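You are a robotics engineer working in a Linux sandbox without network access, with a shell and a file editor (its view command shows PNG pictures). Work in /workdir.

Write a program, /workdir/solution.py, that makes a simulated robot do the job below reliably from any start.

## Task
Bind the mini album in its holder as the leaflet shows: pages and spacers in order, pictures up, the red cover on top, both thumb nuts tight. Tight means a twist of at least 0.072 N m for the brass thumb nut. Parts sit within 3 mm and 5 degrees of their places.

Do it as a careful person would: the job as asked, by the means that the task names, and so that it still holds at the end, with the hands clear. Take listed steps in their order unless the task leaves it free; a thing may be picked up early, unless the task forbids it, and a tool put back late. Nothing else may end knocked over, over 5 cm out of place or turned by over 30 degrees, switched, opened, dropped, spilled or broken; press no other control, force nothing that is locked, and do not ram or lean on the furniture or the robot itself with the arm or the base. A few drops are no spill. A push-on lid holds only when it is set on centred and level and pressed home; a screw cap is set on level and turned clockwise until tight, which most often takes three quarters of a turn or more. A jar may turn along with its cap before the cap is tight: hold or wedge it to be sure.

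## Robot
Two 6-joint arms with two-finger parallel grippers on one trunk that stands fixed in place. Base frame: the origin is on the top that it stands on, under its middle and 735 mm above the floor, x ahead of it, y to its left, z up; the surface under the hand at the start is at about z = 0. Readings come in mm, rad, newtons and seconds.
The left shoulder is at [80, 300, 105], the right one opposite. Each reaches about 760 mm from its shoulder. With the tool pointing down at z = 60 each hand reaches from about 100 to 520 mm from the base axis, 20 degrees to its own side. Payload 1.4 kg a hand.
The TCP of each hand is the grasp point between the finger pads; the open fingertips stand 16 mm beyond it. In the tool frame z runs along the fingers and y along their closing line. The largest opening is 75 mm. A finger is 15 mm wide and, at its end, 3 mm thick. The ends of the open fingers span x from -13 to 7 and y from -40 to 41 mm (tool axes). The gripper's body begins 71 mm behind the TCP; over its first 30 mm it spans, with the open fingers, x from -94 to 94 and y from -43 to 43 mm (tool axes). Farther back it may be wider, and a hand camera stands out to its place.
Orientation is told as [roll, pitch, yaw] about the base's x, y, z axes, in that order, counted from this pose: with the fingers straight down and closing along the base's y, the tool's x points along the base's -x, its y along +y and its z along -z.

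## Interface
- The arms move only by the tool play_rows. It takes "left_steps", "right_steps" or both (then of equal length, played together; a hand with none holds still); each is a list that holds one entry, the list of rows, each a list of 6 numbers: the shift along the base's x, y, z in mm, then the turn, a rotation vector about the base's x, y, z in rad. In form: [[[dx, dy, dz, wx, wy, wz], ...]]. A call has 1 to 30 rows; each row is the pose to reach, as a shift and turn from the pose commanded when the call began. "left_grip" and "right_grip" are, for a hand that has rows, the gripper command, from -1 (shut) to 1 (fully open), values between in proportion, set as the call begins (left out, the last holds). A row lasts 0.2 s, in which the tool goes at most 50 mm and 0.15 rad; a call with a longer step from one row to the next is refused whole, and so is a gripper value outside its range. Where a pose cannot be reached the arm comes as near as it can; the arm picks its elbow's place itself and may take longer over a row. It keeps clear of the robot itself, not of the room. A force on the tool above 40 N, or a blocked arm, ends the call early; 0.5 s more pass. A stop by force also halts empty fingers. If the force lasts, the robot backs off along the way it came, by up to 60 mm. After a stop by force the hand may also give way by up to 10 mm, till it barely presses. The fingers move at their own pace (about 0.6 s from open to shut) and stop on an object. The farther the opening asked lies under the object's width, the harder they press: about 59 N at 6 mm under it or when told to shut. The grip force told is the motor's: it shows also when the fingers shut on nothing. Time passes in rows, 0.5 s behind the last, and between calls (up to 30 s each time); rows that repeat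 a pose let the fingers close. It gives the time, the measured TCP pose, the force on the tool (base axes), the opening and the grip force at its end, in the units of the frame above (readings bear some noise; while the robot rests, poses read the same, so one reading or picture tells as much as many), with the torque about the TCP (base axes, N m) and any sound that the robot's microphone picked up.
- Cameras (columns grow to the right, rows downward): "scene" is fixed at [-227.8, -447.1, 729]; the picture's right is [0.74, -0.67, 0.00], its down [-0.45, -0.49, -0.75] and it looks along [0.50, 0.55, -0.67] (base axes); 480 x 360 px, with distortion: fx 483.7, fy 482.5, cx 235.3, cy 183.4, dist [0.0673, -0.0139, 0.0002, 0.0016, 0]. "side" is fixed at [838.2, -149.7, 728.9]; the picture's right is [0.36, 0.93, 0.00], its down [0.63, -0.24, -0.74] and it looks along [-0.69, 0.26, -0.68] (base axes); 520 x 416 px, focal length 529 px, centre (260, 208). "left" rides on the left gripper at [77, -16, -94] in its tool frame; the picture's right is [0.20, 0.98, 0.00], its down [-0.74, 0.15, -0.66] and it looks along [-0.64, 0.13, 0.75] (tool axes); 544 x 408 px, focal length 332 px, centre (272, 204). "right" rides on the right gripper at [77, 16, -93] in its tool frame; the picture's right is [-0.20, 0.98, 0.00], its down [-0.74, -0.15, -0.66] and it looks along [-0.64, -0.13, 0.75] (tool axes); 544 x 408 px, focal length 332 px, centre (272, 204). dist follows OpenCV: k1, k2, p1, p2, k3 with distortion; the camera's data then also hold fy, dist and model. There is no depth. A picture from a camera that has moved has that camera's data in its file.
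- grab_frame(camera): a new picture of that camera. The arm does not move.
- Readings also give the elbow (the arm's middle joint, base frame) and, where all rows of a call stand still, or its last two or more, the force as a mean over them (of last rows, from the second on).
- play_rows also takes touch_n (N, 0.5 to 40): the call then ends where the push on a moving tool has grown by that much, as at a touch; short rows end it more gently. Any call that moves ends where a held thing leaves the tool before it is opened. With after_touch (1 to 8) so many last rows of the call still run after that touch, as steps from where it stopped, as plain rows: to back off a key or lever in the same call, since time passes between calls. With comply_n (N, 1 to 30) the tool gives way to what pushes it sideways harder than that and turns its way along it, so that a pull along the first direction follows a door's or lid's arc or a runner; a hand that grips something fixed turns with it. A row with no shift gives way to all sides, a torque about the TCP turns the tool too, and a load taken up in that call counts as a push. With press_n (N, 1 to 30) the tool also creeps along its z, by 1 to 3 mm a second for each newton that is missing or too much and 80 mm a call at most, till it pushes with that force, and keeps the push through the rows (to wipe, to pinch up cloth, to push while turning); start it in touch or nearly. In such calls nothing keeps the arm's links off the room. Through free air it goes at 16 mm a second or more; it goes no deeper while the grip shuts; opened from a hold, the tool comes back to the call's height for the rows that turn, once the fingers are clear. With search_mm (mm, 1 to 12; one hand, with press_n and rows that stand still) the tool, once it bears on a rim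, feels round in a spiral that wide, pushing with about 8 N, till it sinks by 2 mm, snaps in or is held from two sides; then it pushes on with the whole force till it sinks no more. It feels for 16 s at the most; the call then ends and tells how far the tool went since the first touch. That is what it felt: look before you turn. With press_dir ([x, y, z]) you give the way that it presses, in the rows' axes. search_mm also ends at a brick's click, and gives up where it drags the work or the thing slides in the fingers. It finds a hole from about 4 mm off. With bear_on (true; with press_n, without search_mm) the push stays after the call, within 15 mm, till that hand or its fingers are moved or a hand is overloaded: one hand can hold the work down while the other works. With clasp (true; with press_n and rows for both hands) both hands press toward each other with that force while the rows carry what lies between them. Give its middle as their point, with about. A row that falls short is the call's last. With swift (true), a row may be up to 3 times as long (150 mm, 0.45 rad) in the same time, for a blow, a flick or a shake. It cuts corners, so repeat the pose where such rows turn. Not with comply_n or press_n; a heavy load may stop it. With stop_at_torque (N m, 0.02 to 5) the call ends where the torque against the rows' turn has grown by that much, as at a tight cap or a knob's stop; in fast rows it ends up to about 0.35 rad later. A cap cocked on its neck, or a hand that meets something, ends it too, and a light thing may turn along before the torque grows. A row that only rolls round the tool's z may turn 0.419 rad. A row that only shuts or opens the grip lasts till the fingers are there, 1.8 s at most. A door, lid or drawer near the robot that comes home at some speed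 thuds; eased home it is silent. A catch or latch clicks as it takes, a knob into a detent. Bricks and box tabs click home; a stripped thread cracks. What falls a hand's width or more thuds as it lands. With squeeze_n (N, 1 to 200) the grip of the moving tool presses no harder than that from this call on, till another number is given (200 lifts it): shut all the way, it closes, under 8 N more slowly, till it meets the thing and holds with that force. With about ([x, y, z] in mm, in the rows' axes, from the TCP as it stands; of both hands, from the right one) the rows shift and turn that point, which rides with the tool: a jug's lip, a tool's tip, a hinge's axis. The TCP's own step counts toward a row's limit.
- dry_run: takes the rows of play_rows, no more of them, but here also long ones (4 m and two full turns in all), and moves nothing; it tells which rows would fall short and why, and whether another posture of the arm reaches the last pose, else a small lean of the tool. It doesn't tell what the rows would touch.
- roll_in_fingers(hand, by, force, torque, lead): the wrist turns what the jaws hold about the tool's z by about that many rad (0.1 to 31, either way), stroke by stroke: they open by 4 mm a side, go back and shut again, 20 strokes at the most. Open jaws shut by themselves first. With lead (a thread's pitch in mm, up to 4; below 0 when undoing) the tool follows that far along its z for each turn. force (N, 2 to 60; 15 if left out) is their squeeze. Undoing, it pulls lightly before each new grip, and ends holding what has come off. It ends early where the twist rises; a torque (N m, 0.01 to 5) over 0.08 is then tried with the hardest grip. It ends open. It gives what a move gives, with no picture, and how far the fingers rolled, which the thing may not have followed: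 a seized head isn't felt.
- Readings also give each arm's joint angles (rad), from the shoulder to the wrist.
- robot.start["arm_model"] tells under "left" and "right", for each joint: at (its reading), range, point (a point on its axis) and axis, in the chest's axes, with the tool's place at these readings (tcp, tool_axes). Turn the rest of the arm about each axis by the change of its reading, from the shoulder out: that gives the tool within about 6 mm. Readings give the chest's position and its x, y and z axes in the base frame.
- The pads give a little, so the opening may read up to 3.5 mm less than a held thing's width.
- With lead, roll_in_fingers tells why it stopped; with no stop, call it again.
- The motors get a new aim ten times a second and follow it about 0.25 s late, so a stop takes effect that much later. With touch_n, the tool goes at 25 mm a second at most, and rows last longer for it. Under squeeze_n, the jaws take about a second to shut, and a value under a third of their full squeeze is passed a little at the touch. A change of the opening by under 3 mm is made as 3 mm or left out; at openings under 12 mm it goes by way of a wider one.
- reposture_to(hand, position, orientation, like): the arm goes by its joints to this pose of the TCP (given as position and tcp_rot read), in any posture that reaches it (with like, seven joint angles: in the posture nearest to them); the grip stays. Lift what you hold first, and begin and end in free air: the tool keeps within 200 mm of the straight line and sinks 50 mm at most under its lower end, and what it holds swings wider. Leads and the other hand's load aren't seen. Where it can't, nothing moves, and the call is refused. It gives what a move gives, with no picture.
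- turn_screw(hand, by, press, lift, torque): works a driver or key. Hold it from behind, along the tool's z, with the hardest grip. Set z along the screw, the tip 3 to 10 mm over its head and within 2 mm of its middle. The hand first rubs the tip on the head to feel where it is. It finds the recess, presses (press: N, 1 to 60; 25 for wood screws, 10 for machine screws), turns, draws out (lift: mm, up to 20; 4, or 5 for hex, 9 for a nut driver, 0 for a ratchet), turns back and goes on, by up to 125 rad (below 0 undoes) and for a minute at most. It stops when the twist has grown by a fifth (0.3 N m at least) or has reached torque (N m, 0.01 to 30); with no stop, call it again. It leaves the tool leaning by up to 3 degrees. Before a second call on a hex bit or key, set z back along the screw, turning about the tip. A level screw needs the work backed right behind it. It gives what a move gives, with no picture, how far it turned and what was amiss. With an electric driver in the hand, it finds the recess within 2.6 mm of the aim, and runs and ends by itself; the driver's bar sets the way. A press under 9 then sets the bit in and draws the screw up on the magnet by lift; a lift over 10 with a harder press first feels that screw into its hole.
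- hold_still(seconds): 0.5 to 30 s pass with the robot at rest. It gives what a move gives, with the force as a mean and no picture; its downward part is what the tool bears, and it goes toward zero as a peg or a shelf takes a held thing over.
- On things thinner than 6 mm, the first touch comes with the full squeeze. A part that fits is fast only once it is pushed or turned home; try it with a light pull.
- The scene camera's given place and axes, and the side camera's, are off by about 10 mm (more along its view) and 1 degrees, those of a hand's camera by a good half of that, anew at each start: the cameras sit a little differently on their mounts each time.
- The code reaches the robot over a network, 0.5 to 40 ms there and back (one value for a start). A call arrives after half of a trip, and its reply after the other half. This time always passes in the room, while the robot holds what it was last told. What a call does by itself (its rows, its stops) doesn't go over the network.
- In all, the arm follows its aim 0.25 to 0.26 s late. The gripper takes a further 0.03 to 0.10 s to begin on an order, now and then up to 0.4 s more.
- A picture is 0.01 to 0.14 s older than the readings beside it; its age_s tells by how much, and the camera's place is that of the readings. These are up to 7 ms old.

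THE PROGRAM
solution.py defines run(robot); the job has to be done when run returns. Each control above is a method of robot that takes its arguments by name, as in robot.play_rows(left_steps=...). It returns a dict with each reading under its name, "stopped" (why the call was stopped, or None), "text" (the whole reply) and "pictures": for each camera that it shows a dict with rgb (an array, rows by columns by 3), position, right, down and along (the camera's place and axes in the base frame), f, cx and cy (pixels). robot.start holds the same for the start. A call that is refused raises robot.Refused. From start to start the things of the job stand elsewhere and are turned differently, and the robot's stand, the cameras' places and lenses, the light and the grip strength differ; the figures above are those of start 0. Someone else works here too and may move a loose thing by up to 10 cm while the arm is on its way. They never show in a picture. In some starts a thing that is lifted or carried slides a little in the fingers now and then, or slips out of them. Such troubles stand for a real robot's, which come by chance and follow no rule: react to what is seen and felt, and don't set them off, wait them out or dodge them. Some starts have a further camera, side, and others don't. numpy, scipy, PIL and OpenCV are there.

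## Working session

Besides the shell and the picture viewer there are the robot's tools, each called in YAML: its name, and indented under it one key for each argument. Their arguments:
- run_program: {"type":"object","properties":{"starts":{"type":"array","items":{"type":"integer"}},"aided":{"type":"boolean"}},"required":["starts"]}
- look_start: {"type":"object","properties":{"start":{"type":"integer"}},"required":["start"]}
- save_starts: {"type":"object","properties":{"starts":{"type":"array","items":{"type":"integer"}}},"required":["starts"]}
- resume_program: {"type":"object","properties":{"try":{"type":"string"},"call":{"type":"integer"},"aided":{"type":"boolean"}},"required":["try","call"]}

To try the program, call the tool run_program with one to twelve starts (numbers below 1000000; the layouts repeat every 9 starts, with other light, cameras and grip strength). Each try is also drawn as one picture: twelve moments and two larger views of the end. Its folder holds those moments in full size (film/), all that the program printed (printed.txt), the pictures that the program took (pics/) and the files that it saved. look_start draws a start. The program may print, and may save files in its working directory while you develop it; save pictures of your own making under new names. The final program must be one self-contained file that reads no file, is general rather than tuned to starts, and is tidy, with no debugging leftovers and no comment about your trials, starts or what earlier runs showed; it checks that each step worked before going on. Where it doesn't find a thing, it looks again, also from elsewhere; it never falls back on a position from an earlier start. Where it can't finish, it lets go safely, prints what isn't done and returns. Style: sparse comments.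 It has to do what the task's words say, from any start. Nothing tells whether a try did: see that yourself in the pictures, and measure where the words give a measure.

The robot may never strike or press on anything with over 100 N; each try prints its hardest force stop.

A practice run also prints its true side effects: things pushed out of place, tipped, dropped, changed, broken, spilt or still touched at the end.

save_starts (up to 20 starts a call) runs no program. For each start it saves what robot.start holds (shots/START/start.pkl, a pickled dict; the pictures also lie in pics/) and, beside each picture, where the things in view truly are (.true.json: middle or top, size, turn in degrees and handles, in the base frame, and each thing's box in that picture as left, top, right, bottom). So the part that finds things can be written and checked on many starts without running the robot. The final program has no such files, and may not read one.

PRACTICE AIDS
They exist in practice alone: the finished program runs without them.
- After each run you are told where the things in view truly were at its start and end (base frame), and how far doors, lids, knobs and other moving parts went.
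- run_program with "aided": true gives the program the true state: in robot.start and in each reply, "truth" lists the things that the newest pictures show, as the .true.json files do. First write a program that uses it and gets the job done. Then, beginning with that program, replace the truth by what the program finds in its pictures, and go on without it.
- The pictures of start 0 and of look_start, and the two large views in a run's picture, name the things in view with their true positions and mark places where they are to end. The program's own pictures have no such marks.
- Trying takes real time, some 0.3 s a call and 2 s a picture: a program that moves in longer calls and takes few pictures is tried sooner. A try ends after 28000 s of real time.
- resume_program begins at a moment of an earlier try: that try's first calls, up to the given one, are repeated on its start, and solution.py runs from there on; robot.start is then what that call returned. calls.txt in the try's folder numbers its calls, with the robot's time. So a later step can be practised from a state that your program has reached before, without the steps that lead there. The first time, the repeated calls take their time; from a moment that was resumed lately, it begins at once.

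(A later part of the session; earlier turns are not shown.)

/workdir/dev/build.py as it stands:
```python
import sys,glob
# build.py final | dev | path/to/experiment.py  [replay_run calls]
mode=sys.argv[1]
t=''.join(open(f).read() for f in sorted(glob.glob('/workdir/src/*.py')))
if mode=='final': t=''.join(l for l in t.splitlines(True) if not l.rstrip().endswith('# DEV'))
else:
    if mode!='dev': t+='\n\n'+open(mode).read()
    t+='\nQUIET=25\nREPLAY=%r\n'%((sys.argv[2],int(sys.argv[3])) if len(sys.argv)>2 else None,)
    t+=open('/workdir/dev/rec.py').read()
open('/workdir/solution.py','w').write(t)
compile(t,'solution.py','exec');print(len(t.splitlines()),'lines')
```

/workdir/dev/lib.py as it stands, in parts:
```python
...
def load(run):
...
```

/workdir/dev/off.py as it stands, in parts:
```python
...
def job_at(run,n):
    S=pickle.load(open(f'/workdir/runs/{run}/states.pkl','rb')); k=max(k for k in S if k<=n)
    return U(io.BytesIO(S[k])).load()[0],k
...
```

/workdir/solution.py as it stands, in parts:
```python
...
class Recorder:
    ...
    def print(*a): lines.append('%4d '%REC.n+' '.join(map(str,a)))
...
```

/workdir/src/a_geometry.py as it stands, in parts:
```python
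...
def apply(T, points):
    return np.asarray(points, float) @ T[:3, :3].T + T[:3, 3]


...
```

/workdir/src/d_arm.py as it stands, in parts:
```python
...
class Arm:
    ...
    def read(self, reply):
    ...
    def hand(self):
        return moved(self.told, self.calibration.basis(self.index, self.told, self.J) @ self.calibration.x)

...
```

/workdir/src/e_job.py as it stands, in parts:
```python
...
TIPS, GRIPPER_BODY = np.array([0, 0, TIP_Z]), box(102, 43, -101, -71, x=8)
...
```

```bash
cd /workdir; python3 dev/build.py final; ls -la --time-style=full-iso runs/038_start30*/out.txt; for s in 305 307; do echo == $s; grep -v "^ *[0-9]* \{3,\}\(at\|posts\|view\|excess\|seated\|checkpoint\|grasp\|holder\|mount\|dragging\|through\)" runs/038_start$s/out.txt | grep -v "True$\|False$" | cut -c1-170; done
```

```text
1555 lines
-rw-r--r-- 1 agent agent 30269 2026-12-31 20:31:58.330836510 +0000 runs/038_start301/out.txt
-rw-r--r-- 1 agent agent 21746 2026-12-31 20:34:59.624763042 +0000 runs/038_start303/out.txt
-rw-r--r-- 1 agent agent 83883 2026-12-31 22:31:12.661957523 +0000 runs/038_start305/out.txt
-rw-r--r-- 1 agent agent 17466 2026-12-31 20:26:31.161951521 +0000 runs/038_start307/out.txt
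== 305
 104 blue page right [ 192.1 -142.5   12. ] [-24.   0.  -6.] pitch -0.0 cost 2.92 crowding 0.0 normal [ -0.   0. 100.]
 116 DROP blue page 0.66 [229.9 -16.9  74.8]
 117 Setback: dropped.
 132 blue page left [234.6 -26.8  15.6] [-10.    0.   -3.4] pitch -0.0 cost 2.9 crowding 0.0 normal [16.3  9.4 98.2]
 144    slid? 0.77 0.84 [ 1.   0.2 -0.4 12.9 25.2  3.1]
 147    slid? 0.71 0.8 [ 1.2  0.2 -0.5  9.2 24.5  4. ]
 152    slid? 0.66 0.79 [ 1.2  0.2 -0.5  7.2 23.5  3.5]
 152 The blue page has shifted in the fingers.
 164 DONE blue page
 168 spacer right [334.3 -65.   11.5] [-8.   0.  -5.4] pitch -0.1 cost 3.07 crowding 0.0 normal [  0.    0.3 100. ]
 181 DROP spacer 0.32 [305.9 -20.1  72.5]
 182 Setback: dropped.
 215 spacer right [315.6 -30.1   3.7] [-8.   0.  -2.8] pitch -0.1 cost 3.16 crowding 0.0 normal [ 5.8 -4.5 99.7]
 261 DONE spacer
 265 yellow page left [219.4 413.   12. ] [-24.   0.  -6.] pitch -0.0 cost 1.98 crowding 0.0 normal [ -0.   0. 100.]
 281 DROP yellow page 0.3 [277.5 327.1  73.6]
 282 Setback: dropped.
 295 yellow page left [266.5 354.1  15.6] [-24.    0.   -2.8] pitch -0.1 cost 1.94 crowding 0.0 normal [-0.2 10.9 99.4]
 305    slid? 0.62 0.63 [ 0.7  0.1 -0.2 -5.1  2.4 16.9]
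 307    slid? 0.73 0.89 [ 0.4  0.7  0.   0.4  3.3 32.5]
 307 The yellow page has shifted in the fingers.
 331 DONE yellow page
 335 spacer right [377.  -86.8  13.1] [-8.   0.  -2.8] pitch -0.1 cost 3.27 crowding 0.0 normal [  0.6   0.5 100. ]
 347 DROP spacer 0.39 [325.  -18.5  72.1]
 348 Setback: dropped.
 367 spacer left [338.2 -32.6   9.5] [ 8.  -0.  -3.4] pitch -0.0 cost 2.8 crowding 0.0 normal [ 3.9 15.  98.8]
 371 Setback: the spacer is not where it was.
 399 spacer left [380.1 -17.5   3.8] [-8.   0.  -2.3] pitch -0.2 cost 3.32 crowding 0.0 normal [ -0.5  -1.  100. ]
 467 DONE spacer
 469 pink page left [171.8 -54.3  11.9] [-24.   0.  -6.] pitch -0.0 cost 2.09 crowding 0.0 normal [  0.   -0.1 100. ]
 482 DROP pink page 0.15 [186.9 -34.9  72.2]
 483 Setback: dropped.
 541 pink page left [183.4 -37.    7.1] [ 8.   0.  -2.8] pitch -0.1 cost 3.81 crowding 0.0 normal [-5.4 -3.5 99.8]
 570 DONE pink page
 572 spacer left [367.1 279.1  15.7] [ 8. -0. -6.] pitch -0.0 cost 2.05 crowding 0.0 normal [ -1.4   0.1 100. ]
 585 DROP spacer 0.73 [273.5 123.4  73. ]
 586 Setback: dropped.
 599 spacer left [288.2 143.4  14.1] [26.  -0.  -2.8] pitch 0.1 cost 3.26 crowding 0.0 normal [-3.6 14.2 98.9]
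 651 Setback: the spacer is not in its place.
 667    dislodge left 0 [259.3 103.6  22.5] normal [  2.2 -93.3  35.9] at [221.7 108.   36.3] way [ -5.4 -29.5   0. ] yaw -0.1793406452898738
 684 Setback: the spacer could not be gripped where it lay.
 762 spacer left [249.6 110.9  35.6] [-8.   0.  -2.8] pitch -0.1 cost 2.98 crowding 1.06 normal [14.7 36.1 92.1]
 776    slid? 0.68 0.71 [  0.9   0.1  -0.2   1.2 -31.   -9. ]
 778    slid? 0.58 0.65 [-0.8  0.1  1.6  0.8 22.  -5.5]
 782    slid? 0.63 0.64 [ 0.6  0.2 -0.4  0.8 -0.9 -2.9]
 838    slid? 0.59 0.59 [ -6.4   0.   -0.8   0.5 -69.1  -2.7]
 850    slid? 0.59 0.63 [  -6.5   -0.     0.5    0.5 -101.7   -5.2]
 854    slid? 0.57 0.59 [ -6.2   0.   -0.8   0.5 -76.7  -2.8]
 861    slid? 0.55 0.61 [  -6.4   -0.    -0.1    0.9 -120.4   -9. ]
 867    slid? 0.53 0.58 [  -6.4   -0.    -0.1    1.  -122.7   -8.7]
 873    slid? 0.55 0.59 [  -6.4   -0.    -0.1    1.  -122.7   -8.9]
 874    short: left stopped in row 4 (left hand): the held thing left the tool; the commanded pose is now the measured one []
 874 Setback: the left arm stopped short.
 903 Setback: the spacer is not in its place.
 915 spacer left [238.1  87.9  38.3] [ 4.   0.  -3.4] pitch -0.0 cost 4.99 crowding 2.39 normal [ -0.1  -0.2 100. ]
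 990 Setback: the spacer is not in its place.
1010 spacer left [240.3 103.7  44.5] [ 4.   0.  -2.8] pitch -0.1 cost 2.74 crowding 0.15 normal [14.2  8.2 98.6]
1022    slid? 0.78 0.91 [ -0.4  -0.   -1.3   0.1 -26.7   0.1]
1022 The spacer has shifted in the fingers.
1072 Setback: the spacer is not in its place.
1088    dislodge left 0 [232.1 132.2  28. ] normal [  3.8  94.1 -33.6] at [229.6 135.8  37.7] way [13.8 26.7  0. ] yaw -0.4765033704699315
1103 Setback: the spacer could not be gripped where it lay.
1103 FAILED spacer the spacer could not be gripped where it lay
1104    short: left None ["left hand out of reach, approached as far as the arm can: row 1 (row 1: the arm can't take that pose from this posture; short by 0.0 mm and 0.0
1109 green page left [205.  236.7  12. ] [-24.    0.   -5.1] pitch 0.15 cost 2.22 crowding 0.0 normal [  0.   0. 100.]
1119 Setback: something is in the left hand's way.
1136 green page left [199.7 238.   16.2] [-24.    0.   -2.5] pitch 0.15 cost 2.22 crowding 0.0 normal [ 2.3  7.  99.7]
1148 DROP green page 0.89 [236.   70.8  72.5]
1149 Setback: dropped.
1194 green page right [240.2  81.6  50.9] [24.  -0.  -1.7] pitch -0.3 cost 7.3 crowding 2.6 normal [ -2.1 -42.5  90.5]
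1207    slid? 0.35 0.41 [  0.1  -0.1   0.7  -1.2  69.7 -16.7]
1207 Setback: the green page is not right in the fingers.
1237 green page left [241.4  83.2  44.4] [ 8.   0.  -2.3] pitch -0.2 cost 6.48 crowding 2.55 normal [  0.5 -28.2  95.9]
1249    slid? 0.41 0.41 [ 1.9  0.1 -0.9 -0.5  7.1 -2.5]
1249 Setback: the green page is not right in the fingers.
1256 green page left [240.2  84.6  46.4] [-10.    0.   -2.3] pitch -0.2 cost 8.13 crowding 2.56 normal [  0.6 -27.1  96.3]
1268    slid? 0.34 0.44 [ 2.3  0.1  0.9  1.5  7.4 -6.7]
1268 Setback: the green page is not right in the fingers.
1275 green page left [239.7  84.7  46.6] [40.   0.  -2.3] pitch -0.2 cost 8.91 crowding 2.91 normal [ -0.7 -29.5  95.5]
1285    slid? 0.77 0.94 [ 1.9  0.4 -1.3  7.6 -4.  -4.1]
1285 The green page has shifted in the fingers.
1295    slid? 0.5 0.97 [-1.  -0.   1.2  1.8 14.5 -3.3]
1295 The green page has shifted in the fingers.
1334 Setback: the green page is not in its place.
1362 green page left [241.5  82.2  47.4] [-52.    0.   -2.8] pitch -0.1 cost 6.99 crowding 1.07 normal [  0.8 -22.   97.5]
1422 Setback: the green page is not in its place.
1442 green page left [240.9  82.8  43.7] [40.   0.  -2.3] pitch -0.2 cost 8.44 crowding 2.41 normal [  1.3 -28.1  96. ]
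1498 Setback: the green page is not in its place.
1498 FAILED green page the green page is not in its place
1502 spacer left [237.9 103.7  48.3] [-4.   0.  -2.5] pitch -0.15 cost 3.51 crowding 0.09 normal [16.1  8.3 98.3]
1504 Setback: the spacer is not where it was.
1508 spacer left [321.  277.8  15. ] [ 8. -0. -6.] pitch -0.0 cost 2.04 crowding 0.0 normal [ -1.2  -0.1 100. ]
1520 DROP spacer 0.06 [311.9 270.9  78.2]
1521 Setback: dropped.
1538    dislodge left 0 [302.2 279.1  15.6] normal [74.   6.3 66.9] at [300.4 279.5  17.5] way [29.9 -2.   0. ] yaw 1.5038768663016127
1554 Setback: the spacer could not be gripped where it lay.
1566 spacer left [339.8 275.8  17. ] [-8.   0.  -3.4] pitch -0.0 cost 2.06 crowding 0.0 normal [-7.7  6.  99.5]
1734 Setback: the spacer does not go onto the posts.
1741 spacer left [341.2 274.1  12.9] [ 8.  -0.  -3.4] pitch -0.0 cost 2.05 crowding 0.0 normal [-3.4  1.4 99.9]
1885 Setback: the spacer does not go onto the posts.
1892 spacer left [342.5 278.   12.4] [-8.   0.  -3.4] pitch -0.0 cost 2.05 crowding 0.0 normal [ -0.7  -0.6 100. ]
1935    slid? 0.6 0.71 [ -6.9   0.1   0.    1.  -85.  -10.1]
1946    slid? 0.57 0.96 [ -0.2   0.2  -1.8   0.8 -25.7  -4. ]
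1946 The spacer has shifted in the fingers.
2129 Setback: the spacer does not go onto the posts.
2136 spacer left [343.  277.6  13.1] [-8.   0.  -3.4] pitch -0.0 cost 2.05 crowding 0.0 normal [ -0.4  -1.5 100. ]
2348 Setback: the spacer does not go onto the posts.
2355 spacer left [341.8 275.9  13.1] [-8.   0.  -3.4] pitch -0.0 cost 2.05 crowding 0.0 normal [ -0.4  -1.3 100. ]
2576 Setback: the spacer does not go onto the posts.
2576 FAILED spacer the spacer does not go onto the posts
2583 thumb nut left [382.4  44.   10.8] [ 0.   0.  -7.5] pitch -0.0 cost 2.44 crowding 0.0 normal [  0.1   0.  100. ]
2609 DROP thumb nut 0.57 [258.3  69.8  84.3]
2610 Setback: dropped.
2659 thumb nut left [274.9  62.3  45. ] [ 0.   0.  -7.5] pitch -0.0 cost 5.77 crowding 1.56 normal [ -0.7  -1.2 100. ]
2670 Setback: the thumb nut is not where it was.
2788 thumb nut left [259.5 150.2  11. ] [ 0.   0.  -7.5] pitch -0.0 cost 1.97 crowding 0.0 normal [  0.   0. 100.]
2790 Setback: the thumb nut is not where it was.
2929 thumb nut left [279.7  59.5  43.4] [ 0.   0.  -7.5] pitch -0.0 cost 6.29 crowding 2.08 normal [ -0.7  -0.4 100. ]
2940 Setback: the thumb nut is not where it was.
3053 Setback: nut not found.
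3177 thumb nut left [282.3  57.9  43.4] [ 0.   0.  -7.5] pitch -0.0 cost 8.74 crowding 2.03 normal [ -0.1  -0.6 100. ]
3179 Setback: the thumb nut is not where it was.
3293 Setback: nut not found.
3402 thumb nut left [278.9  59.3  44.4] [ 0.   0.  -7.5] pitch -0.0 cost 10.94 crowding 1.73 normal [ -0.1  -0.9 100. ]
3404 Setback: the thumb nut is not where it was.
3404 FAILED thumb nut the thumb nut is not where it was
3406 The album is bound and both thumb nuts are tight.
== 307
 109 blue page right [ 224.6 -163.9   12. ] [-24.    0.   -5.4] pitch -0.1 cost 2.94 crowding 0.0 normal [  0.    0.1 100. ]
 122 DROP blue page 0.85 [239.2  12.3  74.2]
 123 Setback: dropped.
 138 blue page left [245.3  -3.1   2.3] [-22.    0.   -1.7] pitch -0.3 cost 8.59 crowding 3.33 normal [ -2.1   1.5 100. ]
 164 Setback: the fingers do not get round the blue page.
 188 blue page left [241.5  -5.3   3. ] [ 8.   0.  -2.8] pitch -0.1 cost 7.15 crowding 3.33 normal [ -0.5   1.5 100. ]
 198 Setback: something is in the left hand's way.
 222 blue page left [241.3  -5.2   3. ] [-40.    0.   -2.3] pitch -0.2 cost 7.58 crowding 2.35 normal [ -0.7   1.6 100. ]
 247    short: left stopped in row 3 (left hand): the held thing left the tool; the commanded pose is now the measured one []
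 247 Setback: the left arm stopped short.
 260 blue page left [246.5  -7.8   2.7] [-24.    0.   -2.3] pitch -0.2 cost 6.94 crowding 2.15 normal [  0.2   0.4 100. ]
 283 Setback: the fingers do not get round the blue page.
 295 blue page left [246.5  -8.3   2.9] [22.   0.  -2.8] pitch -0.1 cost 7.61 crowding 3.33 normal [ -0.2   0.9 100. ]
 347 DONE blue page
 349 spacer left [333.3 205.2  14.1] [ 8. -0. -6.] pitch -0.0 cost 2.06 crowding 0.0 normal [ -0.9   0.6 100. ]
 361 DROP spacer 0.37 [288.1 172.8  74.5]
 362 Setback: dropped.
 375 spacer left [300.7 184.6   5.6] [ 8.  -0.  -2.8] pitch 0.1 cost 1.97 crowding 0.0 normal [  2.3  -1.8 100. ]
 435 DONE spacer
 437 yellow page left [252.5 373.5  12. ] [-24.   0.  -6.] pitch -0.0 cost 2.01 crowding 0.0 normal [ -0.   0. 100.]
 453 DROP yellow page 0.41 [287.8 263.1  73. ]
 454 Setback: dropped.
 469 yellow page left [284.3 291.   17.1] [-24.    0.   -3.4] pitch -0.0 cost 1.94 crowding 0.0 normal [ -1.4  -2.1 100. ]
 504 DONE yellow page
 506 spacer left [379.2 202.1  11.6] [ 8.  -0.  -2.8] pitch 0.1 cost 2.07 crowding 0.0 normal [ -1.2   0.2 100. ]
 519 DROP spacer 0.03 [366.8 215.8  72.3]
 520 Setback: dropped.
 533 spacer left [366.5 216.3  13.2] [-8.   0.  -3.4] pitch -0.0 cost 2.15 crowding 0.0 normal [-1.3 -4.6 99.9]
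 573 DONE spacer
 575 pink page left [218.3 -76.4  12. ] [-24.    0.   -5.4] pitch -0.1 cost 2.41 crowding 0.0 normal [  0.   -0.1 100. ]
 587 DROP pink page 0.5 [236.3  -5.4  71.6]
 588 Setback: dropped.
 601 pink page left [237.6 -13.5   8.4] [-52.    0.   -2.8] pitch -0.1 cost 5.99 crowding 0.0 normal [-2.  17.5 98.4]
 628    slid? 0.41 0.58 [ 10.6  -0.3  -3.5   3.9  37.9 -12.2]
 628 The pink page has shifted in the fingers.
 630    slid? 0.66 0.69 [ -3.3  -0.2  -0.    5.4 -34.8 -14.9]
 633    slid? 0.61 0.7 [ -3.8  -0.4   0.4   4.6 -33.4 -15.3]
 635    slid? 0.59 0.66 [ -6.7  -0.3   0.4   7.  -20.8 -10.2]
 639    slid? 0.29 0.77 [  -8.1   -0.5    9.1   12.  -172.   -12.8]
 639 The pink page has shifted in the fingers.
 641    slid? 0.28 0.69 [  -8.1   -0.4   11.2    9.5 -200.9    1.8]
 641 The pink page has shifted in the fingers.
 643    slid? 0.29 0.38 [ -7.3  -0.2  -5.8  -4.  174.8   3.2]
 643 Setback: the pink page is not right in the fingers.
 650 pink page left [234.5 -18.9   7.3] [ 8.   0.  -2.8] pitch -0.1 cost 3.91 crowding 0.09 normal [-1.3 16.  98.7]
 673 Setback: the fingers do not get round the pink page.
 685 pink page left [240.2 -15.5   4.4] [-52.    0.   -3.4] pitch -0.0 cost 5.99 crowding 0.0 normal [ 1.3  5.7 99.8]
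 733 DONE pink page
 737 spacer right [ 348.9 -116.5   11.9] [-8.   0.  -4.9] pitch -0.2 cost 3.44 crowding 0.0 normal [ -0.    0.1 100. ]
 750 DROP spacer 0.46 [295.8 -46.2  73.5]
 751 Setback: dropped.
 766 spacer left [305.5 -62.1   5.2] [ 8.  -0.  -1.4] pitch 0.35 cost 3.22 crowding 0.0 normal [ 5.3 -0.2 99.9]
 816 DONE spacer
 821 green page left [197.1 207.3  12. ] [-24.    0.   -5.1] pitch 0.15 cost 2.27 crowding 0.0 normal [ -0.  -0. 100.]
 837 DROP green page 0.53 [225.1 139.7  72. ]
 838 Setback: dropped.
 851 green page left [225.7 149.2  12. ] [-24.    0.   -3.4] pitch -0.0 cost 5.33 crowding 3.33 normal [ 2.2 19.2 98.1]
 890 DONE green page
 894 spacer right [ 390.2 -100.7   11.6] [ 8.  -0.  -2.3] pitch 0.2 cost 3.59 crowding 0.0 normal [ -0.9  -1.1 100. ]
 906 DROP spacer 0.45 [329.4 -11.   73.4]
 907 Setback: dropped.
 922 spacer left [341.6 -25.7   2.5] [ 8.  -0.  -2.8] pitch 0.1 cost 2.51 crowding 0.0 normal [-1.5  3.4 99.9]
 955 DONE spacer
 957 thumb nut left [366.3 102.4  12.1] [ 0.   0.  -7.5] pitch -0.0 cost 1.78 crowding 0.0 normal [ -0.3   0.3 100. ]
 970 DROP thumb nut 0.37 [303.  118.5  82. ]
 971 Setback: dropped.
 984 thumb nut left [285.3 152.3  15. ] [ 0.   0.  -7.5] pitch -0.0 cost 2.01 crowding 0.0 normal [  1.1   0.2 100. ]
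 995    slid? 0.8 0.94 [ 1.1  0.1 -0.6  0.3 81.6  0.6]
 995 The thumb nut has shifted in the fingers.
 995 NUT TAKEN
 999 DONE thumb nut
 999 The album is bound and both thumb nuts are tight.
```

run_program:
  starts: [210,211]

```text
start 210: the program ran to its end; ended at 1154 s after 816 calls; force stops 0; side effects: none; picture: runs/039_start210/film.png
truly, at the start (base frame, mm): blue album page middle [194.0, -112.0, 12.0], turned -116.0 degrees; chipboard spacer middle [387.0, 240.0, 11.0], turned 6.0 degrees; yellow album page middle [246.0, 392.0, 12.0], turned -106.0 degrees; chipboard spacer middle [374.0, -68.0, 11.0], turned 28.0 degrees; pink album page middle [232.0, -33.0, 12.0], turned -116.0 degrees; chipboard spacer middle [433.0, 245.0, 11.0], turned 6.0 degrees; green album page middle [199.0, 223.0, 12.0], turned -106.0 degrees; chipboard spacer middle [415.0, -46.0, 11.0], turned 28.0 degrees; white title page middle [223.0, 307.0, 11.0], turned -106.0 degrees; album front cover middle [155.0, -191.0, 11.0], turned -116.0 degrees; brass thumb nut middle [435.0, 148.0, 6.0], turned -93.0 degrees; brass thumb nut middle [399.0, 72.0, 6.0], turned -88.0 degrees; spacer rest middle [410.0, 243.0, 5.0], turned 6.0 degrees; album leaflet middle [572.0, 192.0, 133.0], turned -88.0 degrees; page rest middle [223.0, 307.0, 5.0], turned -106.0 degrees; wood furniture strip middle [542.0, -155.0, 6.0], turned 90.0 degrees
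truly, at the end (base frame, mm): blue album page middle [291.0, 85.0, 20.0], turned -91.0 degrees; chipboard spacer middle [292.0, 106.0, 33.0], turned 89.0 degrees; yellow album page middle [292.0, 85.0, 26.0], turned -91.0 degrees; chipboard spacer middle [293.0, 107.0, 27.0], turned 89.0 degrees; pink album page middle [292.0, 85.0, 32.0], turned -91.0 degrees; chipboard spacer middle [292.0, 106.0, 21.0], turned 89.0 degrees; green album page middle [291.0, 85.0, 38.0], turned -91.0 degrees; chipboard spacer middle [292.0, 106.0, 39.0], turned 89.0 degrees; white title page middle [291.0, 85.0, 42.0], turned -91.0 degrees; album front cover middle [291.0, 86.0, 45.0], turned -90.0 degrees; brass thumb nut middle [332.0, 106.0, 52.0], turned 51.0 degrees; brass thumb nut middle [252.0, 106.0, 52.0], turned 168.0 degrees; page rest middle [223.0, 307.0, 5.0], turned -106.0 degrees; spacer rest middle [410.0, 243.0, 5.0], turned 6.0 degrees; album back cover middle [292.0, 85.0, 35.0], turned -90.0 degrees; page rest middle [194.0, -112.0, 5.0], turned -116.0 degrees
A thumb nut is down and was twisted with about 0.17 N m.
A thumb nut is down and was twisted with about 0.17 N m.
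The album is bound and both thumb nuts are tight.

start 211: the program ran to its end; ended at 1183 s after 845 calls; force stops 0; side effects: none; picture: runs/039_start211/film.png
truly, at the start (base frame, mm): blue album page middle [160.0, -124.0, 12.0], turned -88.0 degrees; chipboard spacer middle [320.0, 254.0, 11.0], turned -23.0 degrees; yellow album page middle [220.0, 377.0, 12.0], turned -103.0 degrees; chipboard spacer middle [384.0, -68.0, 11.0], turned 14.0 degrees; pink album page middle [157.0, -36.0, 12.0], turned -88.0 degrees; chipboard spacer middle [362.0, 236.0, 11.0], turned -23.0 degrees; green album page middle [180.0, 206.0, 12.0], turned -103.0 degrees; chipboard spacer middle [428.0, -57.0, 11.0], turned 14.0 degrees; white title page middle [200.0, 292.0, 11.0], turned -103.0 degrees; album front cover middle [162.0, -212.0, 11.0], turned -88.0 degrees; brass thumb nut middle [253.0, -17.0, 6.0], turned -123.0 degrees; brass thumb nut middle [332.0, -3.0, 6.0], turned -110.0 degrees; album leaflet middle [515.0, 341.0, 133.0], turned -90.0 degrees; spacer rest middle [341.0, 245.0, 5.0], turned -23.0 degrees; letter t type block middle [549.0, -223.0, 12.0], turned 3.0 degrees; wood furniture strip middle [492.0, -155.0, 6.0], turned 90.0 degrees
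truly, at the end (base frame, mm): blue album page middle [241.0, 85.0, 20.0], turned -91.0 degrees; chipboard spacer middle [242.0, 106.0, 33.0], turned -91.0 degrees; yellow album page middle [241.0, 84.0, 26.0], turned -91.0 degrees; chipboard spacer middle [242.0, 106.0, 39.0], turned -91.0 degrees; pink album page middle [241.0, 85.0, 32.0], turned -91.0 degrees; chipboard spacer middle [242.0, 105.0, 21.0], turned -91.0 degrees; green album page middle [241.0, 85.0, 38.0], turned -91.0 degrees; chipboard spacer middle [242.0, 106.0, 27.0], turned 89.0 degrees; white title page middle [241.0, 86.0, 42.0], turned -91.0 degrees; album front cover middle [241.0, 86.0, 45.0], turned -91.0 degrees; brass thumb nut middle [202.0, 106.0, 52.0], turned -114.0 degrees; brass thumb nut middle [282.0, 106.0, 52.0], turned 61.0 degrees; spacer rest middle [341.0, 245.0, 5.0], turned -23.0 degrees; page rest middle [200.0, 292.0, 5.0], turned -103.0 degrees; album leaflet middle [515.0, 341.0, 133.0], turned -90.0 degrees; page rest middle [160.0, -124.0, 5.0], turned -88.0 degrees
Setback: the right arm stopped short.
A thumb nut is down and was twisted with about 0.15 N m.
A thumb nut is down and was twisted with about 0.16 N m.
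The album is bound and both thumb nuts are tight.
```

```bash
cd /workdir; cp solution.py tmp/solution_039.py; rm -rf tmp/src_039; cp -r src tmp/src_039; cat dev/sheet.py; cat dev/off.py; sed -n 1,40p dev/s.py; python3 - <<'EOF'
import pickle
L=pickle.load(open('/workdir/runs/038_start303/log.pkl','rb'))
for n,k,r in L:
    if n=='grab_frame':
        print(r['truth'][:3]); break
EOF
```

```text
import sys,glob,cv2,numpy as np,os
# sheet.py run out cols call1 call2 ...   (grab_frame call numbers; run:call switches the run)
run,out,cols=sys.argv[1],sys.argv[2],int(sys.argv[3]); ims=[]
def table(r):
    calls=[int(l.split()[0]) for l in open('/workdir/runs/%s/calls.txt'%r) if 'grab_frame' in l]
    fs=sorted((f for f in glob.glob('/workdir/runs/%s/pics/*.png'%r) if not os.path.basename(f).startswith('000_')),key=lambda f:int(os.path.basename(f).split('_')[0]))
    assert len(calls)==len(fs),(len(calls),len(fs)); return dict(zip(calls,fs))
for n in sys.argv[4:]:
    if ':' in n: run,n=n.split(':')
    f=table(run)[int(n)]
    im=cv2.resize(cv2.imread(f),(408,306),interpolation=cv2.INTER_AREA); cv2.putText(im,run[-3:]+' call '+n+' '+f.split('/')[-1][:-4],(5,18),0,0.55,(0,255,255),2); ims.append(im)
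while len(ims)%cols: ims.append(np.zeros_like(ims[0]))
cv2.imwrite(out,np.vstack([np.hstack(ims[i:i+cols]) for i in range(0,len(ims),cols)]))
from lib import *
import io,time
class Recorder: pass
class Fake:
    def note(s,*a,**k): pass
FAKE=Fake()
class U(pickle.Unpickler):
    def persistent_load(s,p): return FAKE if p[0]=='robot' else globals()[p[1]] if p[0]=='cls' else THINGS[p[1]]
def job_at(run,n):
    S=pickle.load(open(f'/workdir/runs/{run}/states.pkl','rb')); k=max(k for k in S if k<=n)
    return U(io.BytesIO(S[k])).load()[0],k
def shots(run,a,b):
    """yields call, job, arm, shot, truth for the pictures of calls a..b"""
    job,k=job_at(run,a); L=pickle.load(open(f'/workdir/runs/{run}/log.pkl','rb')); n=0
    for e in L[1:]:
        if e[0]=='note':
            if e[1]=='resume': n=e[2]['n']
            continue
        n+=1
        if n<=k or n>b or not isinstance(e[2],dict): continue
        if e[0] in('play_rows','reposture_to'):
            s=e[1].get('hand') or ('left' if 'left_steps' in e[1] else 'right'); job.arms[s=='right'].read(e[2])
        if e[0]=='grab_frame' and n>=a:
            arm=job.arms[e[1]['camera']=='right']; arm.picture=e[2]['pictures'][arm.side]
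            yield n,job,arm,Shot(arm.picture,arm.hand@arm.mount).without(arm.hand,Fingers(arm.gap).hulls()),e[2].get('truth')
def odd(truth):
    return [(t['name'][:12],t['centre'],t['yaw'],t.get('tilt')) for t in truth or [] if (t.get('tilt') or 0)>3 and any(w in t['name'] for w in('page','spacer','cover','nut'))]
from lib import *
# s.py run scale cols [x0,y0,x1,y1] n n n ...
L,N=load(sys.argv[1]);s=int(sys.argv[2]);a=sys.argv[4:];crop=None
if ',' in a[0]: crop=[int(v) for v in a.pop(0).split(',')]
mont(show(N,[int(v) for v in a],s,crop),'/workdir/tmp/a.png',int(sys.argv[3]),False)
[{'name': 'blue album page', 'centre': [218.0, -129.0, 12.0], 'size': [58.0, 120.0, 6.0], 'yaw': -78.0, 'tilt': 0, 'foot_top_z': [9.0, 15.0]}, {'name': 'chipboard spacer', 'centre': [314.0, 248.0, 11.0], 'size': [16.0, 120.0, 3.0], 'yaw': 17.0, 'tilt': 0, 'foot_top_z': [9.0, 12.0]}, {'name': 'yellow album page', 'centre': [182.0, 397.0, 12.0], 'size': [58.0, 120.0, 6.0], 'yaw': -89.0, 'tilt': 0, 'foot_top_z': [9.0, 15.0]}]
```

View /workdir/runs/039_start211/film.png

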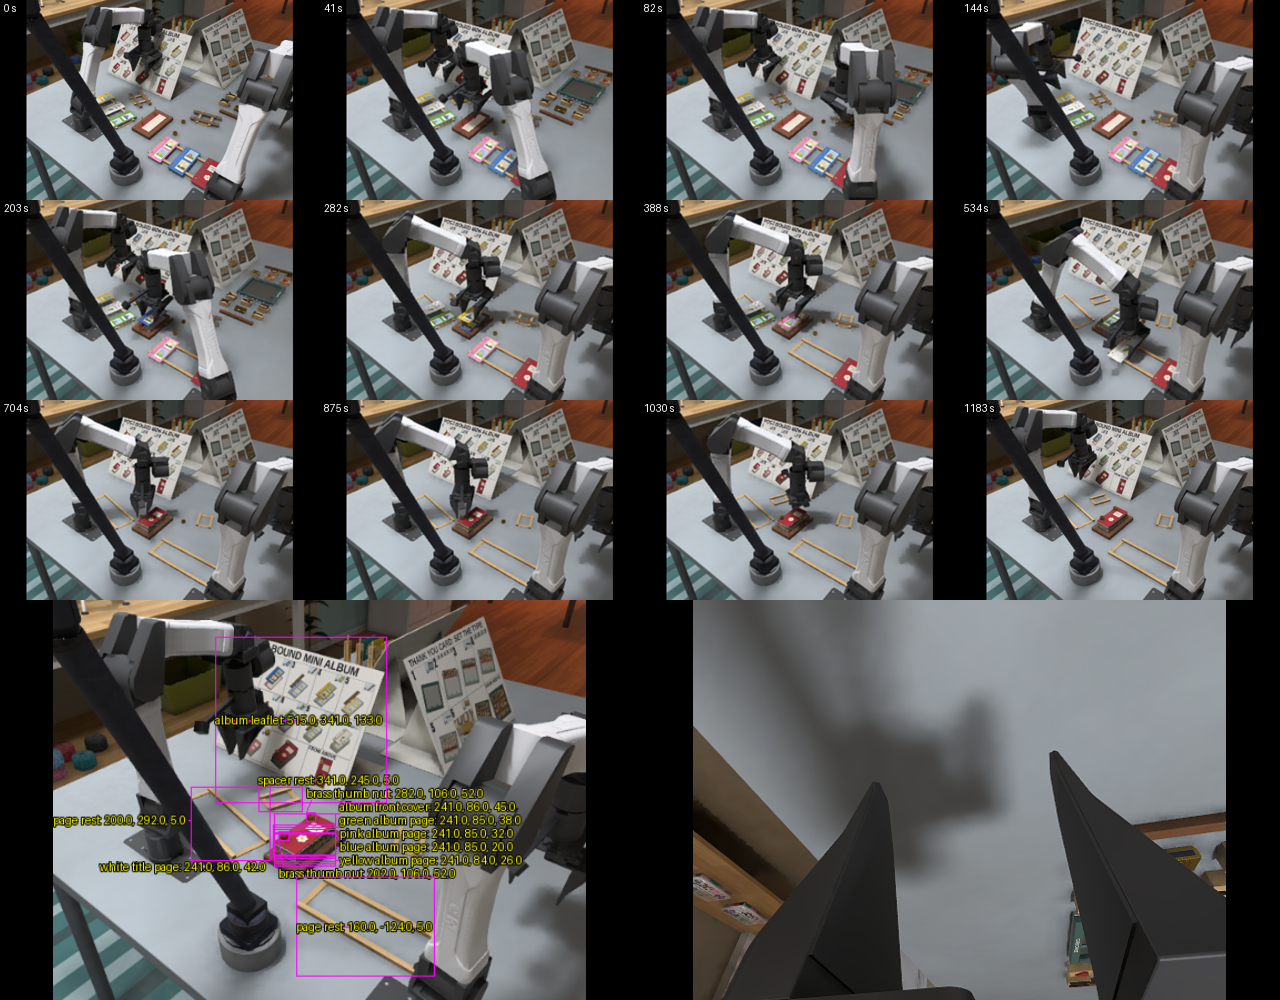

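```bash
cd /workdir; for s in 301 303 307; do echo == $s; grep -B1 "do not get round" runs/038_start$s/out.txt | grep "grasp error"; done; cat > dev/r43.py <<'EOF'
from off import *
import sys
np.set_printoptions(precision=1,suppress=True,linewidth=170)
run,a,b=sys.argv[1],int(sys.argv[2]),int(sys.argv[3])
job,k=job_at(run,a); L=pickle.load(open(f'/workdir/runs/{run}/log.pkl','rb')); n=0
for e in L[1:]:
    if e[0]=='note':
        if e[1]=='resume': n=e[2]['n']
        continue
    n+=1
    if n<=k or n>b or not isinstance(e[2],dict): continue
    if e[0] in('play_rows','reposture_to'):
        s=e[1].get('hand') or ('left' if 'left_steps' in e[1] else 'right'); arm=job.arms[s=='right']; arm.read(e[2])
        if n>=a: print(n,s[0],'tips',apply(arm.hand,TIPS),'z',arm.hand[:3,2]*100,'F',arm.force,'gap',arm.gap)
    if e[0]=='grab_frame' and n>=a:
        print(n,'pic',[(t['name'][:6],t['centre'],t['yaw'],t.get('tilt')) for t in e[2].get('truth') or [] if sys.argv[4] in t['name'] and 'rest' not in t['name']])
EOF
cd dev; python3 r43.py 038_start303 814 822 green; python3 r43.py 038_start303 858 862 green;  python3 r43.py 038_start303 460 467 pink; python3 r43.py 038_start303 522 539 pink
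```

```text
== 301
 385    grasp error [ 1.5  1.1 -6.8  1.8 -1.9  4.7]
== 303
 502    grasp error [ -1.8   0.2  -5.1 -11.6 -10.5   4.9]
 538    grasp error [ 0.   1.9 -5.3 15.   5.7 -0.9]
 574    grasp error [-10.9  -1.9 -11.6  21.4  54.9  12.9]
 640    grasp error [-1.2  1.9 -4.6 -1.1 -2.3  2.7]
 677    grasp error [ -1.6   0.9  -5.2 -10.4  12.8   3.1]
1067    grasp error [ 1.   1.2 -4.6 -7.5 17.  23.4]
1106    grasp error [  0.5  -0.7  -5.8   0.6 -39.2   7.9]
== 307
 164    grasp error [-1.3  0.9 -4.9 -1.5 12.2 -1. ]
 283    grasp error [ 0.9 -0.3 -4.3 -1.7 -6.   0.7]
 673    grasp error [-0.6  0.6 -6.8 15.2  1.3  0.4]
814 pic [('green ', [219.0, 147.0, 13.0], -90.0, 21)]
817 l tips [184.5 143.5  81.2] z [  9.1 -35.4 -93.1] F [ 0.9 -1.5  1.4] gap 68.9
818 pic [('green ', [219.0, 147.0, 13.0], -90.0, 21)]
819 l tips [181.4 146.1  24.7] z [  8.9 -36.  -92.9] F [ 0.1 -1.6  1.8] gap 68.9
820 pic [('green ', [219.0, 147.0, 13.0], -90.0, 21)]
821 l tips [180.6 144.2  16.2] z [  8.1 -34.8 -93.4] F [ 0.7  5.6 14.9] gap 68.9
822 l tips [180.9 141.4  17.7] z [  8.2 -35.9 -93. ] F [ 1.2  3.7 14.5] gap 74.8
858 l tips [209.1 143.1  28. ] z [  9.1 -38.4 -91.9] F [2.9 1.3 1. ] gap 68.9
859 pic [('green ', [219.0, 147.0, 13.0], -90.0, 21)]
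860 l tips [212.1 142.8  27.8] z [ 10.3 -38.4 -91.8] F [ 0.7  0.5 -0.4] gap 68.9
861 l tips [209.6 139.6  16.4] z [  9.1 -37.1 -92.4] F [1.1 5.7 9.3] gap 68.6
862 l tips [209.6 141.9  15.9] z [  9.2 -36.1 -92.8] F [ 0.9  9.7 10.9] gap 74.2
460 r tips [228.5 -17.4  83.2] z [ 20.9  31.9 -92.4] F [1.8 3.2 0.8] gap 68.9
461 r tips [176.8  23.4  81.6] z [ 16.3  38.6 -90.8] F [1.  3.5 0.6] gap 68.9
462 pic [('pink a', [216.0, 28.0, 15.0], -90.0, 24)]
463 r tips [181.8  24.5  25.9] z [ 17.7  38.2 -90.7] F [-0.2 -0.2  1.1] gap 68.9
464 pic [('pink a', [216.0, 28.0, 15.0], -90.0, 24)]
465 r tips [183.1  27.1  27.8] z [ 18.3  39.4 -90.1] F [ 0.  -0.8 -0.4] gap 68.9
466 r tips [183.4  31.9  17.5] z [ 17.7  38.9 -90.4] F [-3.5 -5.5  8.2] gap 68.9
467 r tips [183.6  34.6  18.9] z [ 17.6  39.8 -90. ] F [-5.1 -5.2  9.7] gap 75.0
522 r tips [183.4  32.6  17.7] z [ 16.8  38.7 -90.7] F [-3.8 -6.6  7.9] gap 68.9
523 r tips [183.4  32.6  17.7] z [ 16.8  38.7 -90.7] F [-4.1 -6.4  8.6] gap 68.9
524 r tips [182.8  32.6  17.6] z [ 16.7  38.7 -90.7] F [-2.4 -6.4  6.9] gap 68.9
525 r tips [183.1  32.7  17.5] z [ 17.   38.6 -90.7] F [-3.1 -5.5  7.1] gap 68.9
526 pic [('pink a', [216.0, 28.0, 15.0], -90.0, 24)]
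527 r tips [183.5  32.3  17.5] z [ 17.2  38.5 -90.7] F [-2.8 -6.1  9. ] gap 68.9
528 r tips [183.3  32.6  17.3] z [ 17.1  38.6 -90.7] F [-4.1 -6.9  9.3] gap 68.9
529 r tips [183.1  32.6  17.3] z [ 17.2  38.5 -90.7] F [-2.8 -7.3  9.5] gap 68.9
530 r tips [183.2  32.6  17.5] z [ 17.5  38.5 -90.6] F [-2.8 -6.6 10.8] gap 68.9
531 r tips [183.2  32.6  17.2] z [ 17.6  38.3 -90.7] F [-3.6 -6.1  9.6] gap 68.9
532 pic [('pink a', [216.0, 28.0, 15.0], -90.0, 24)]
533 r tips [183.1  32.5  17.1] z [ 17.5  38.3 -90.7] F [-4.5 -8.2 10.6] gap 68.9
534 r tips [182.5  32.5  17.1] z [ 17.7  38.1 -90.8] F [-3.9 -7.6 10.5] gap 68.9
535 r tips [183.4  32.6  17.7] z [ 18.1  38.  -90.7] F [-4.1 -7.7  9.5] gap 68.9
536 r tips [183.1  32.5  17.1] z [ 17.8  38.  -90.8] F [-2.8 -3.3 12.1] gap 68.9
537 r tips [182.8  32.3  16.9] z [ 17.8  37.8 -90.9] F [-3.6 -6.6 10.7] gap 68.9
538 pic [('pink a', [216.0, 28.0, 15.0], -90.0, 24)]
539 r tips [183.1  35.1  18.6] z [ 17.9  38.7 -90.4] F [-3.3 -6.7 11.1] gap 75.0
```

```bash
cd /workdir; grep -n grab_frame runs/038_start303/calls.txt | awk '{print $1" "$2}' | sed 's/.*://' | awk '$1>455 && $1<470 || $1>528 && $1<540 || $1>812 && $1<824' | tr '\n' ' '; echo; grep grab_frame runs/038_start301/calls.txt | awk '$1>495 && $1<640 {print $1}' | tr '\n' ' '; echo; grep grab_frame runs/038_start305/calls.txt | awk '$1>595 && $1<655 {print $1}' | tr '\n' ' '; sed -n '/^ 599/,/^ 651/p' runs/038_start305/out.txt | cut -c1-150
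```

```text
462 594.5 464 596.4 532 712.6 538 717.5 814 1134.5 818 1147.0 820 1148.9 
498 505 523 527 531 535 540 544 548 552 556 560 565 571 575 579 583 587 592 611 615 619 623 627 
597 601 603 605 609 611 614 617 621 623 627 629 631 647 649 651  599 spacer left [288.2 143.4  14.1] [26.  -0.  -2.8] pitch 0.1 cost 3.26 crowding 0.0 normal [-3.6 14.2 98.9]
 605    grasp error [-1.3 -0.8  0.3  1.2 -0.3 -6.4]
 611    posts 0.77 0.5 [ 0.1  0.4 -0.6]
 614    at [ 0.7 -0.6 43.8  0.6 -0.6 47. ] [-0.3  1.   1.1] 
 614      excess [0.3 0.  0.1 0.2] [0 0]
 617    at [-1.8  0.9 33.  -1.8  0.9 33.6] [-0.5  0.9 -0.1] 40.0
 617    posts 0.7 0.84 [ 0.   0.2 -0.2]
 617      excess [6.2 0.4 0.  0.2] [-0.4 -0. ]
 621    at [-0.  -0.7 32.7 -0.  -1.  34. ] [-0.2  0.6 -0.3] 
 621    posts 0.59 1.0 [ 0.  -0.1 -0.2]
 621      excess [0.7 0.7 0.2 0.7] [-0.4 -0. ]
 623    at [-0.8  0.4 27.8 -0.8  0.2 27.8] [-1.4  0.9 -0.1] 30.8
 623   through 0 0
 627    posts 0.61 1.0 [0.1 0.3 0.3]
 627    seated 0.44 0.89 [-0.7 -0.  -0.6 -0.5 -9.7 -3.4]
 629    posts 0.55 1.0 [-0.1  0.2  0.1]
 629    seated 0.38 0.89 [ -0.7   0.2  -0.7  -0.5 -12.6   0.6]
 631    posts 0.67 1.0 [-0.2  0.  -0.3]
 631    seated 0.44 0.9 [-0.7  0.2 -0.6  0.1 -9.  -1.3]
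 647    posts 0.63 0.5 [ 0.3  0.3 -0.5]
 647    seated 0.38 1.0 [ 0.1 -0.1  0.1 -0.1  0.7 -0.7]
 649    posts 0.53 1.0 [ 0.1  0.  -0.2]
 649    seated 0.38 0.89 [ -0.7   0.3  -0.7  -0.7 -14.2   2.5]
 651    posts 0.69 1.0 [-0.2  0.2  0.1]
```

```bash
cd /workdir; python3 dev/sheet.py 038_start305 tmp/a.png 3 609 623 627 629 647 651; cd dev; python3 r43.py 038_start305 621 631 spacer | grep pic | cut -c1-400; python3 r43.py 038_start305 647 651 spacer | grep pic | cut -c1-400; grep seated ../runs/038_start305/out.txt | head -12
```

```text
621 pic [('chipbo', [316.0, 283.0, 11.0], 4.0, 0), ('chipbo', [243.0, 107.0, 22.0], -90.0, 0), ('chipbo', [243.0, 106.0, 51.0], 90.0, 1), ('chipbo', [242.0, 106.0, 28.0], 90.0, 180)]
623 pic [('chipbo', [316.0, 283.0, 11.0], 4.0, 0), ('chipbo', [243.0, 107.0, 21.0], -90.0, 0), ('chipbo', [242.0, 107.0, 46.0], 90.0, 0), ('chipbo', [242.0, 106.0, 27.0], 90.0, 180)]
627 pic [('chipbo', [316.0, 283.0, 11.0], 4.0, 0), ('chipbo', [243.0, 107.0, 21.0], -90.0, 0), ('chipbo', [242.0, 106.0, 42.0], 90.0, 8), ('chipbo', [242.0, 106.0, 27.0], 90.0, 180)]
629 pic [('chipbo', [316.0, 283.0, 11.0], 4.0, 0), ('chipbo', [243.0, 107.0, 21.0], -90.0, 0), ('chipbo', [242.0, 106.0, 42.0], 90.0, 8), ('chipbo', [242.0, 106.0, 27.0], 90.0, 180)]
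631 pic [('chipbo', [316.0, 283.0, 11.0], 4.0, 0), ('chipbo', [243.0, 107.0, 21.0], -90.0, 0), ('chipbo', [242.0, 106.0, 42.0], 90.0, 8), ('chipbo', [242.0, 106.0, 27.0], 90.0, 180)]
647 pic [('chipbo', [316.0, 283.0, 11.0], 4.0, 0), ('chipbo', [242.0, 107.0, 21.0], -90.0, 0), ('chipbo', [242.0, 106.0, 42.0], 90.0, 8), ('chipbo', [242.0, 106.0, 27.0], 90.0, 180)]
649 pic [('chipbo', [316.0, 283.0, 11.0], 4.0, 0), ('chipbo', [242.0, 107.0, 21.0], -90.0, 0), ('chipbo', [242.0, 106.0, 42.0], 90.0, 8), ('chipbo', [242.0, 106.0, 27.0], 90.0, 180)]
651 pic [('chipbo', [316.0, 283.0, 11.0], 4.0, 0), ('chipbo', [242.0, 107.0, 21.0], -90.0, 0), ('chipbo', [242.0, 106.0, 42.0], 90.0, 8), ('chipbo', [242.0, 106.0, 27.0], 90.0, 180)]
 164    seated 0.89 0.9 [0.7 0.4 0.6 2.1 6.  5.7]
 261    seated 0.79 0.99 [ 0.5  0.5  0.1 -0.2  2.8  0.9]
 331    seated 0.88 0.96 [ 0.2  0.6  0.8  4.2  7.9 -0.3]
 467    seated 0.86 0.98 [ 0.2 -0.5  0.3 -1.8  0.2  0.4]
 570    seated 0.86 0.9 [-0.7  0.5  0.6  2.8  4.   1.5]
 627    seated 0.44 0.89 [-0.7 -0.  -0.6 -0.5 -9.7 -3.4]
 629    seated 0.38 0.89 [ -0.7   0.2  -0.7  -0.5 -12.6   0.6]
 631    seated 0.44 0.9 [-0.7  0.2 -0.6  0.1 -9.  -1.3]
 647    seated 0.38 1.0 [ 0.1 -0.1  0.1 -0.1  0.7 -0.7]
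 649    seated 0.38 0.89 [ -0.7   0.3  -0.7  -0.7 -14.2   2.5]
 651    seated 0.47 0.92 [ -0.8   0.3  -0.5   0.9 -11.1  -0.4]
 878    seated 0.7 0.25 [-1.2  0.4 -0.6  0.4 -1.6 -2.5]
```

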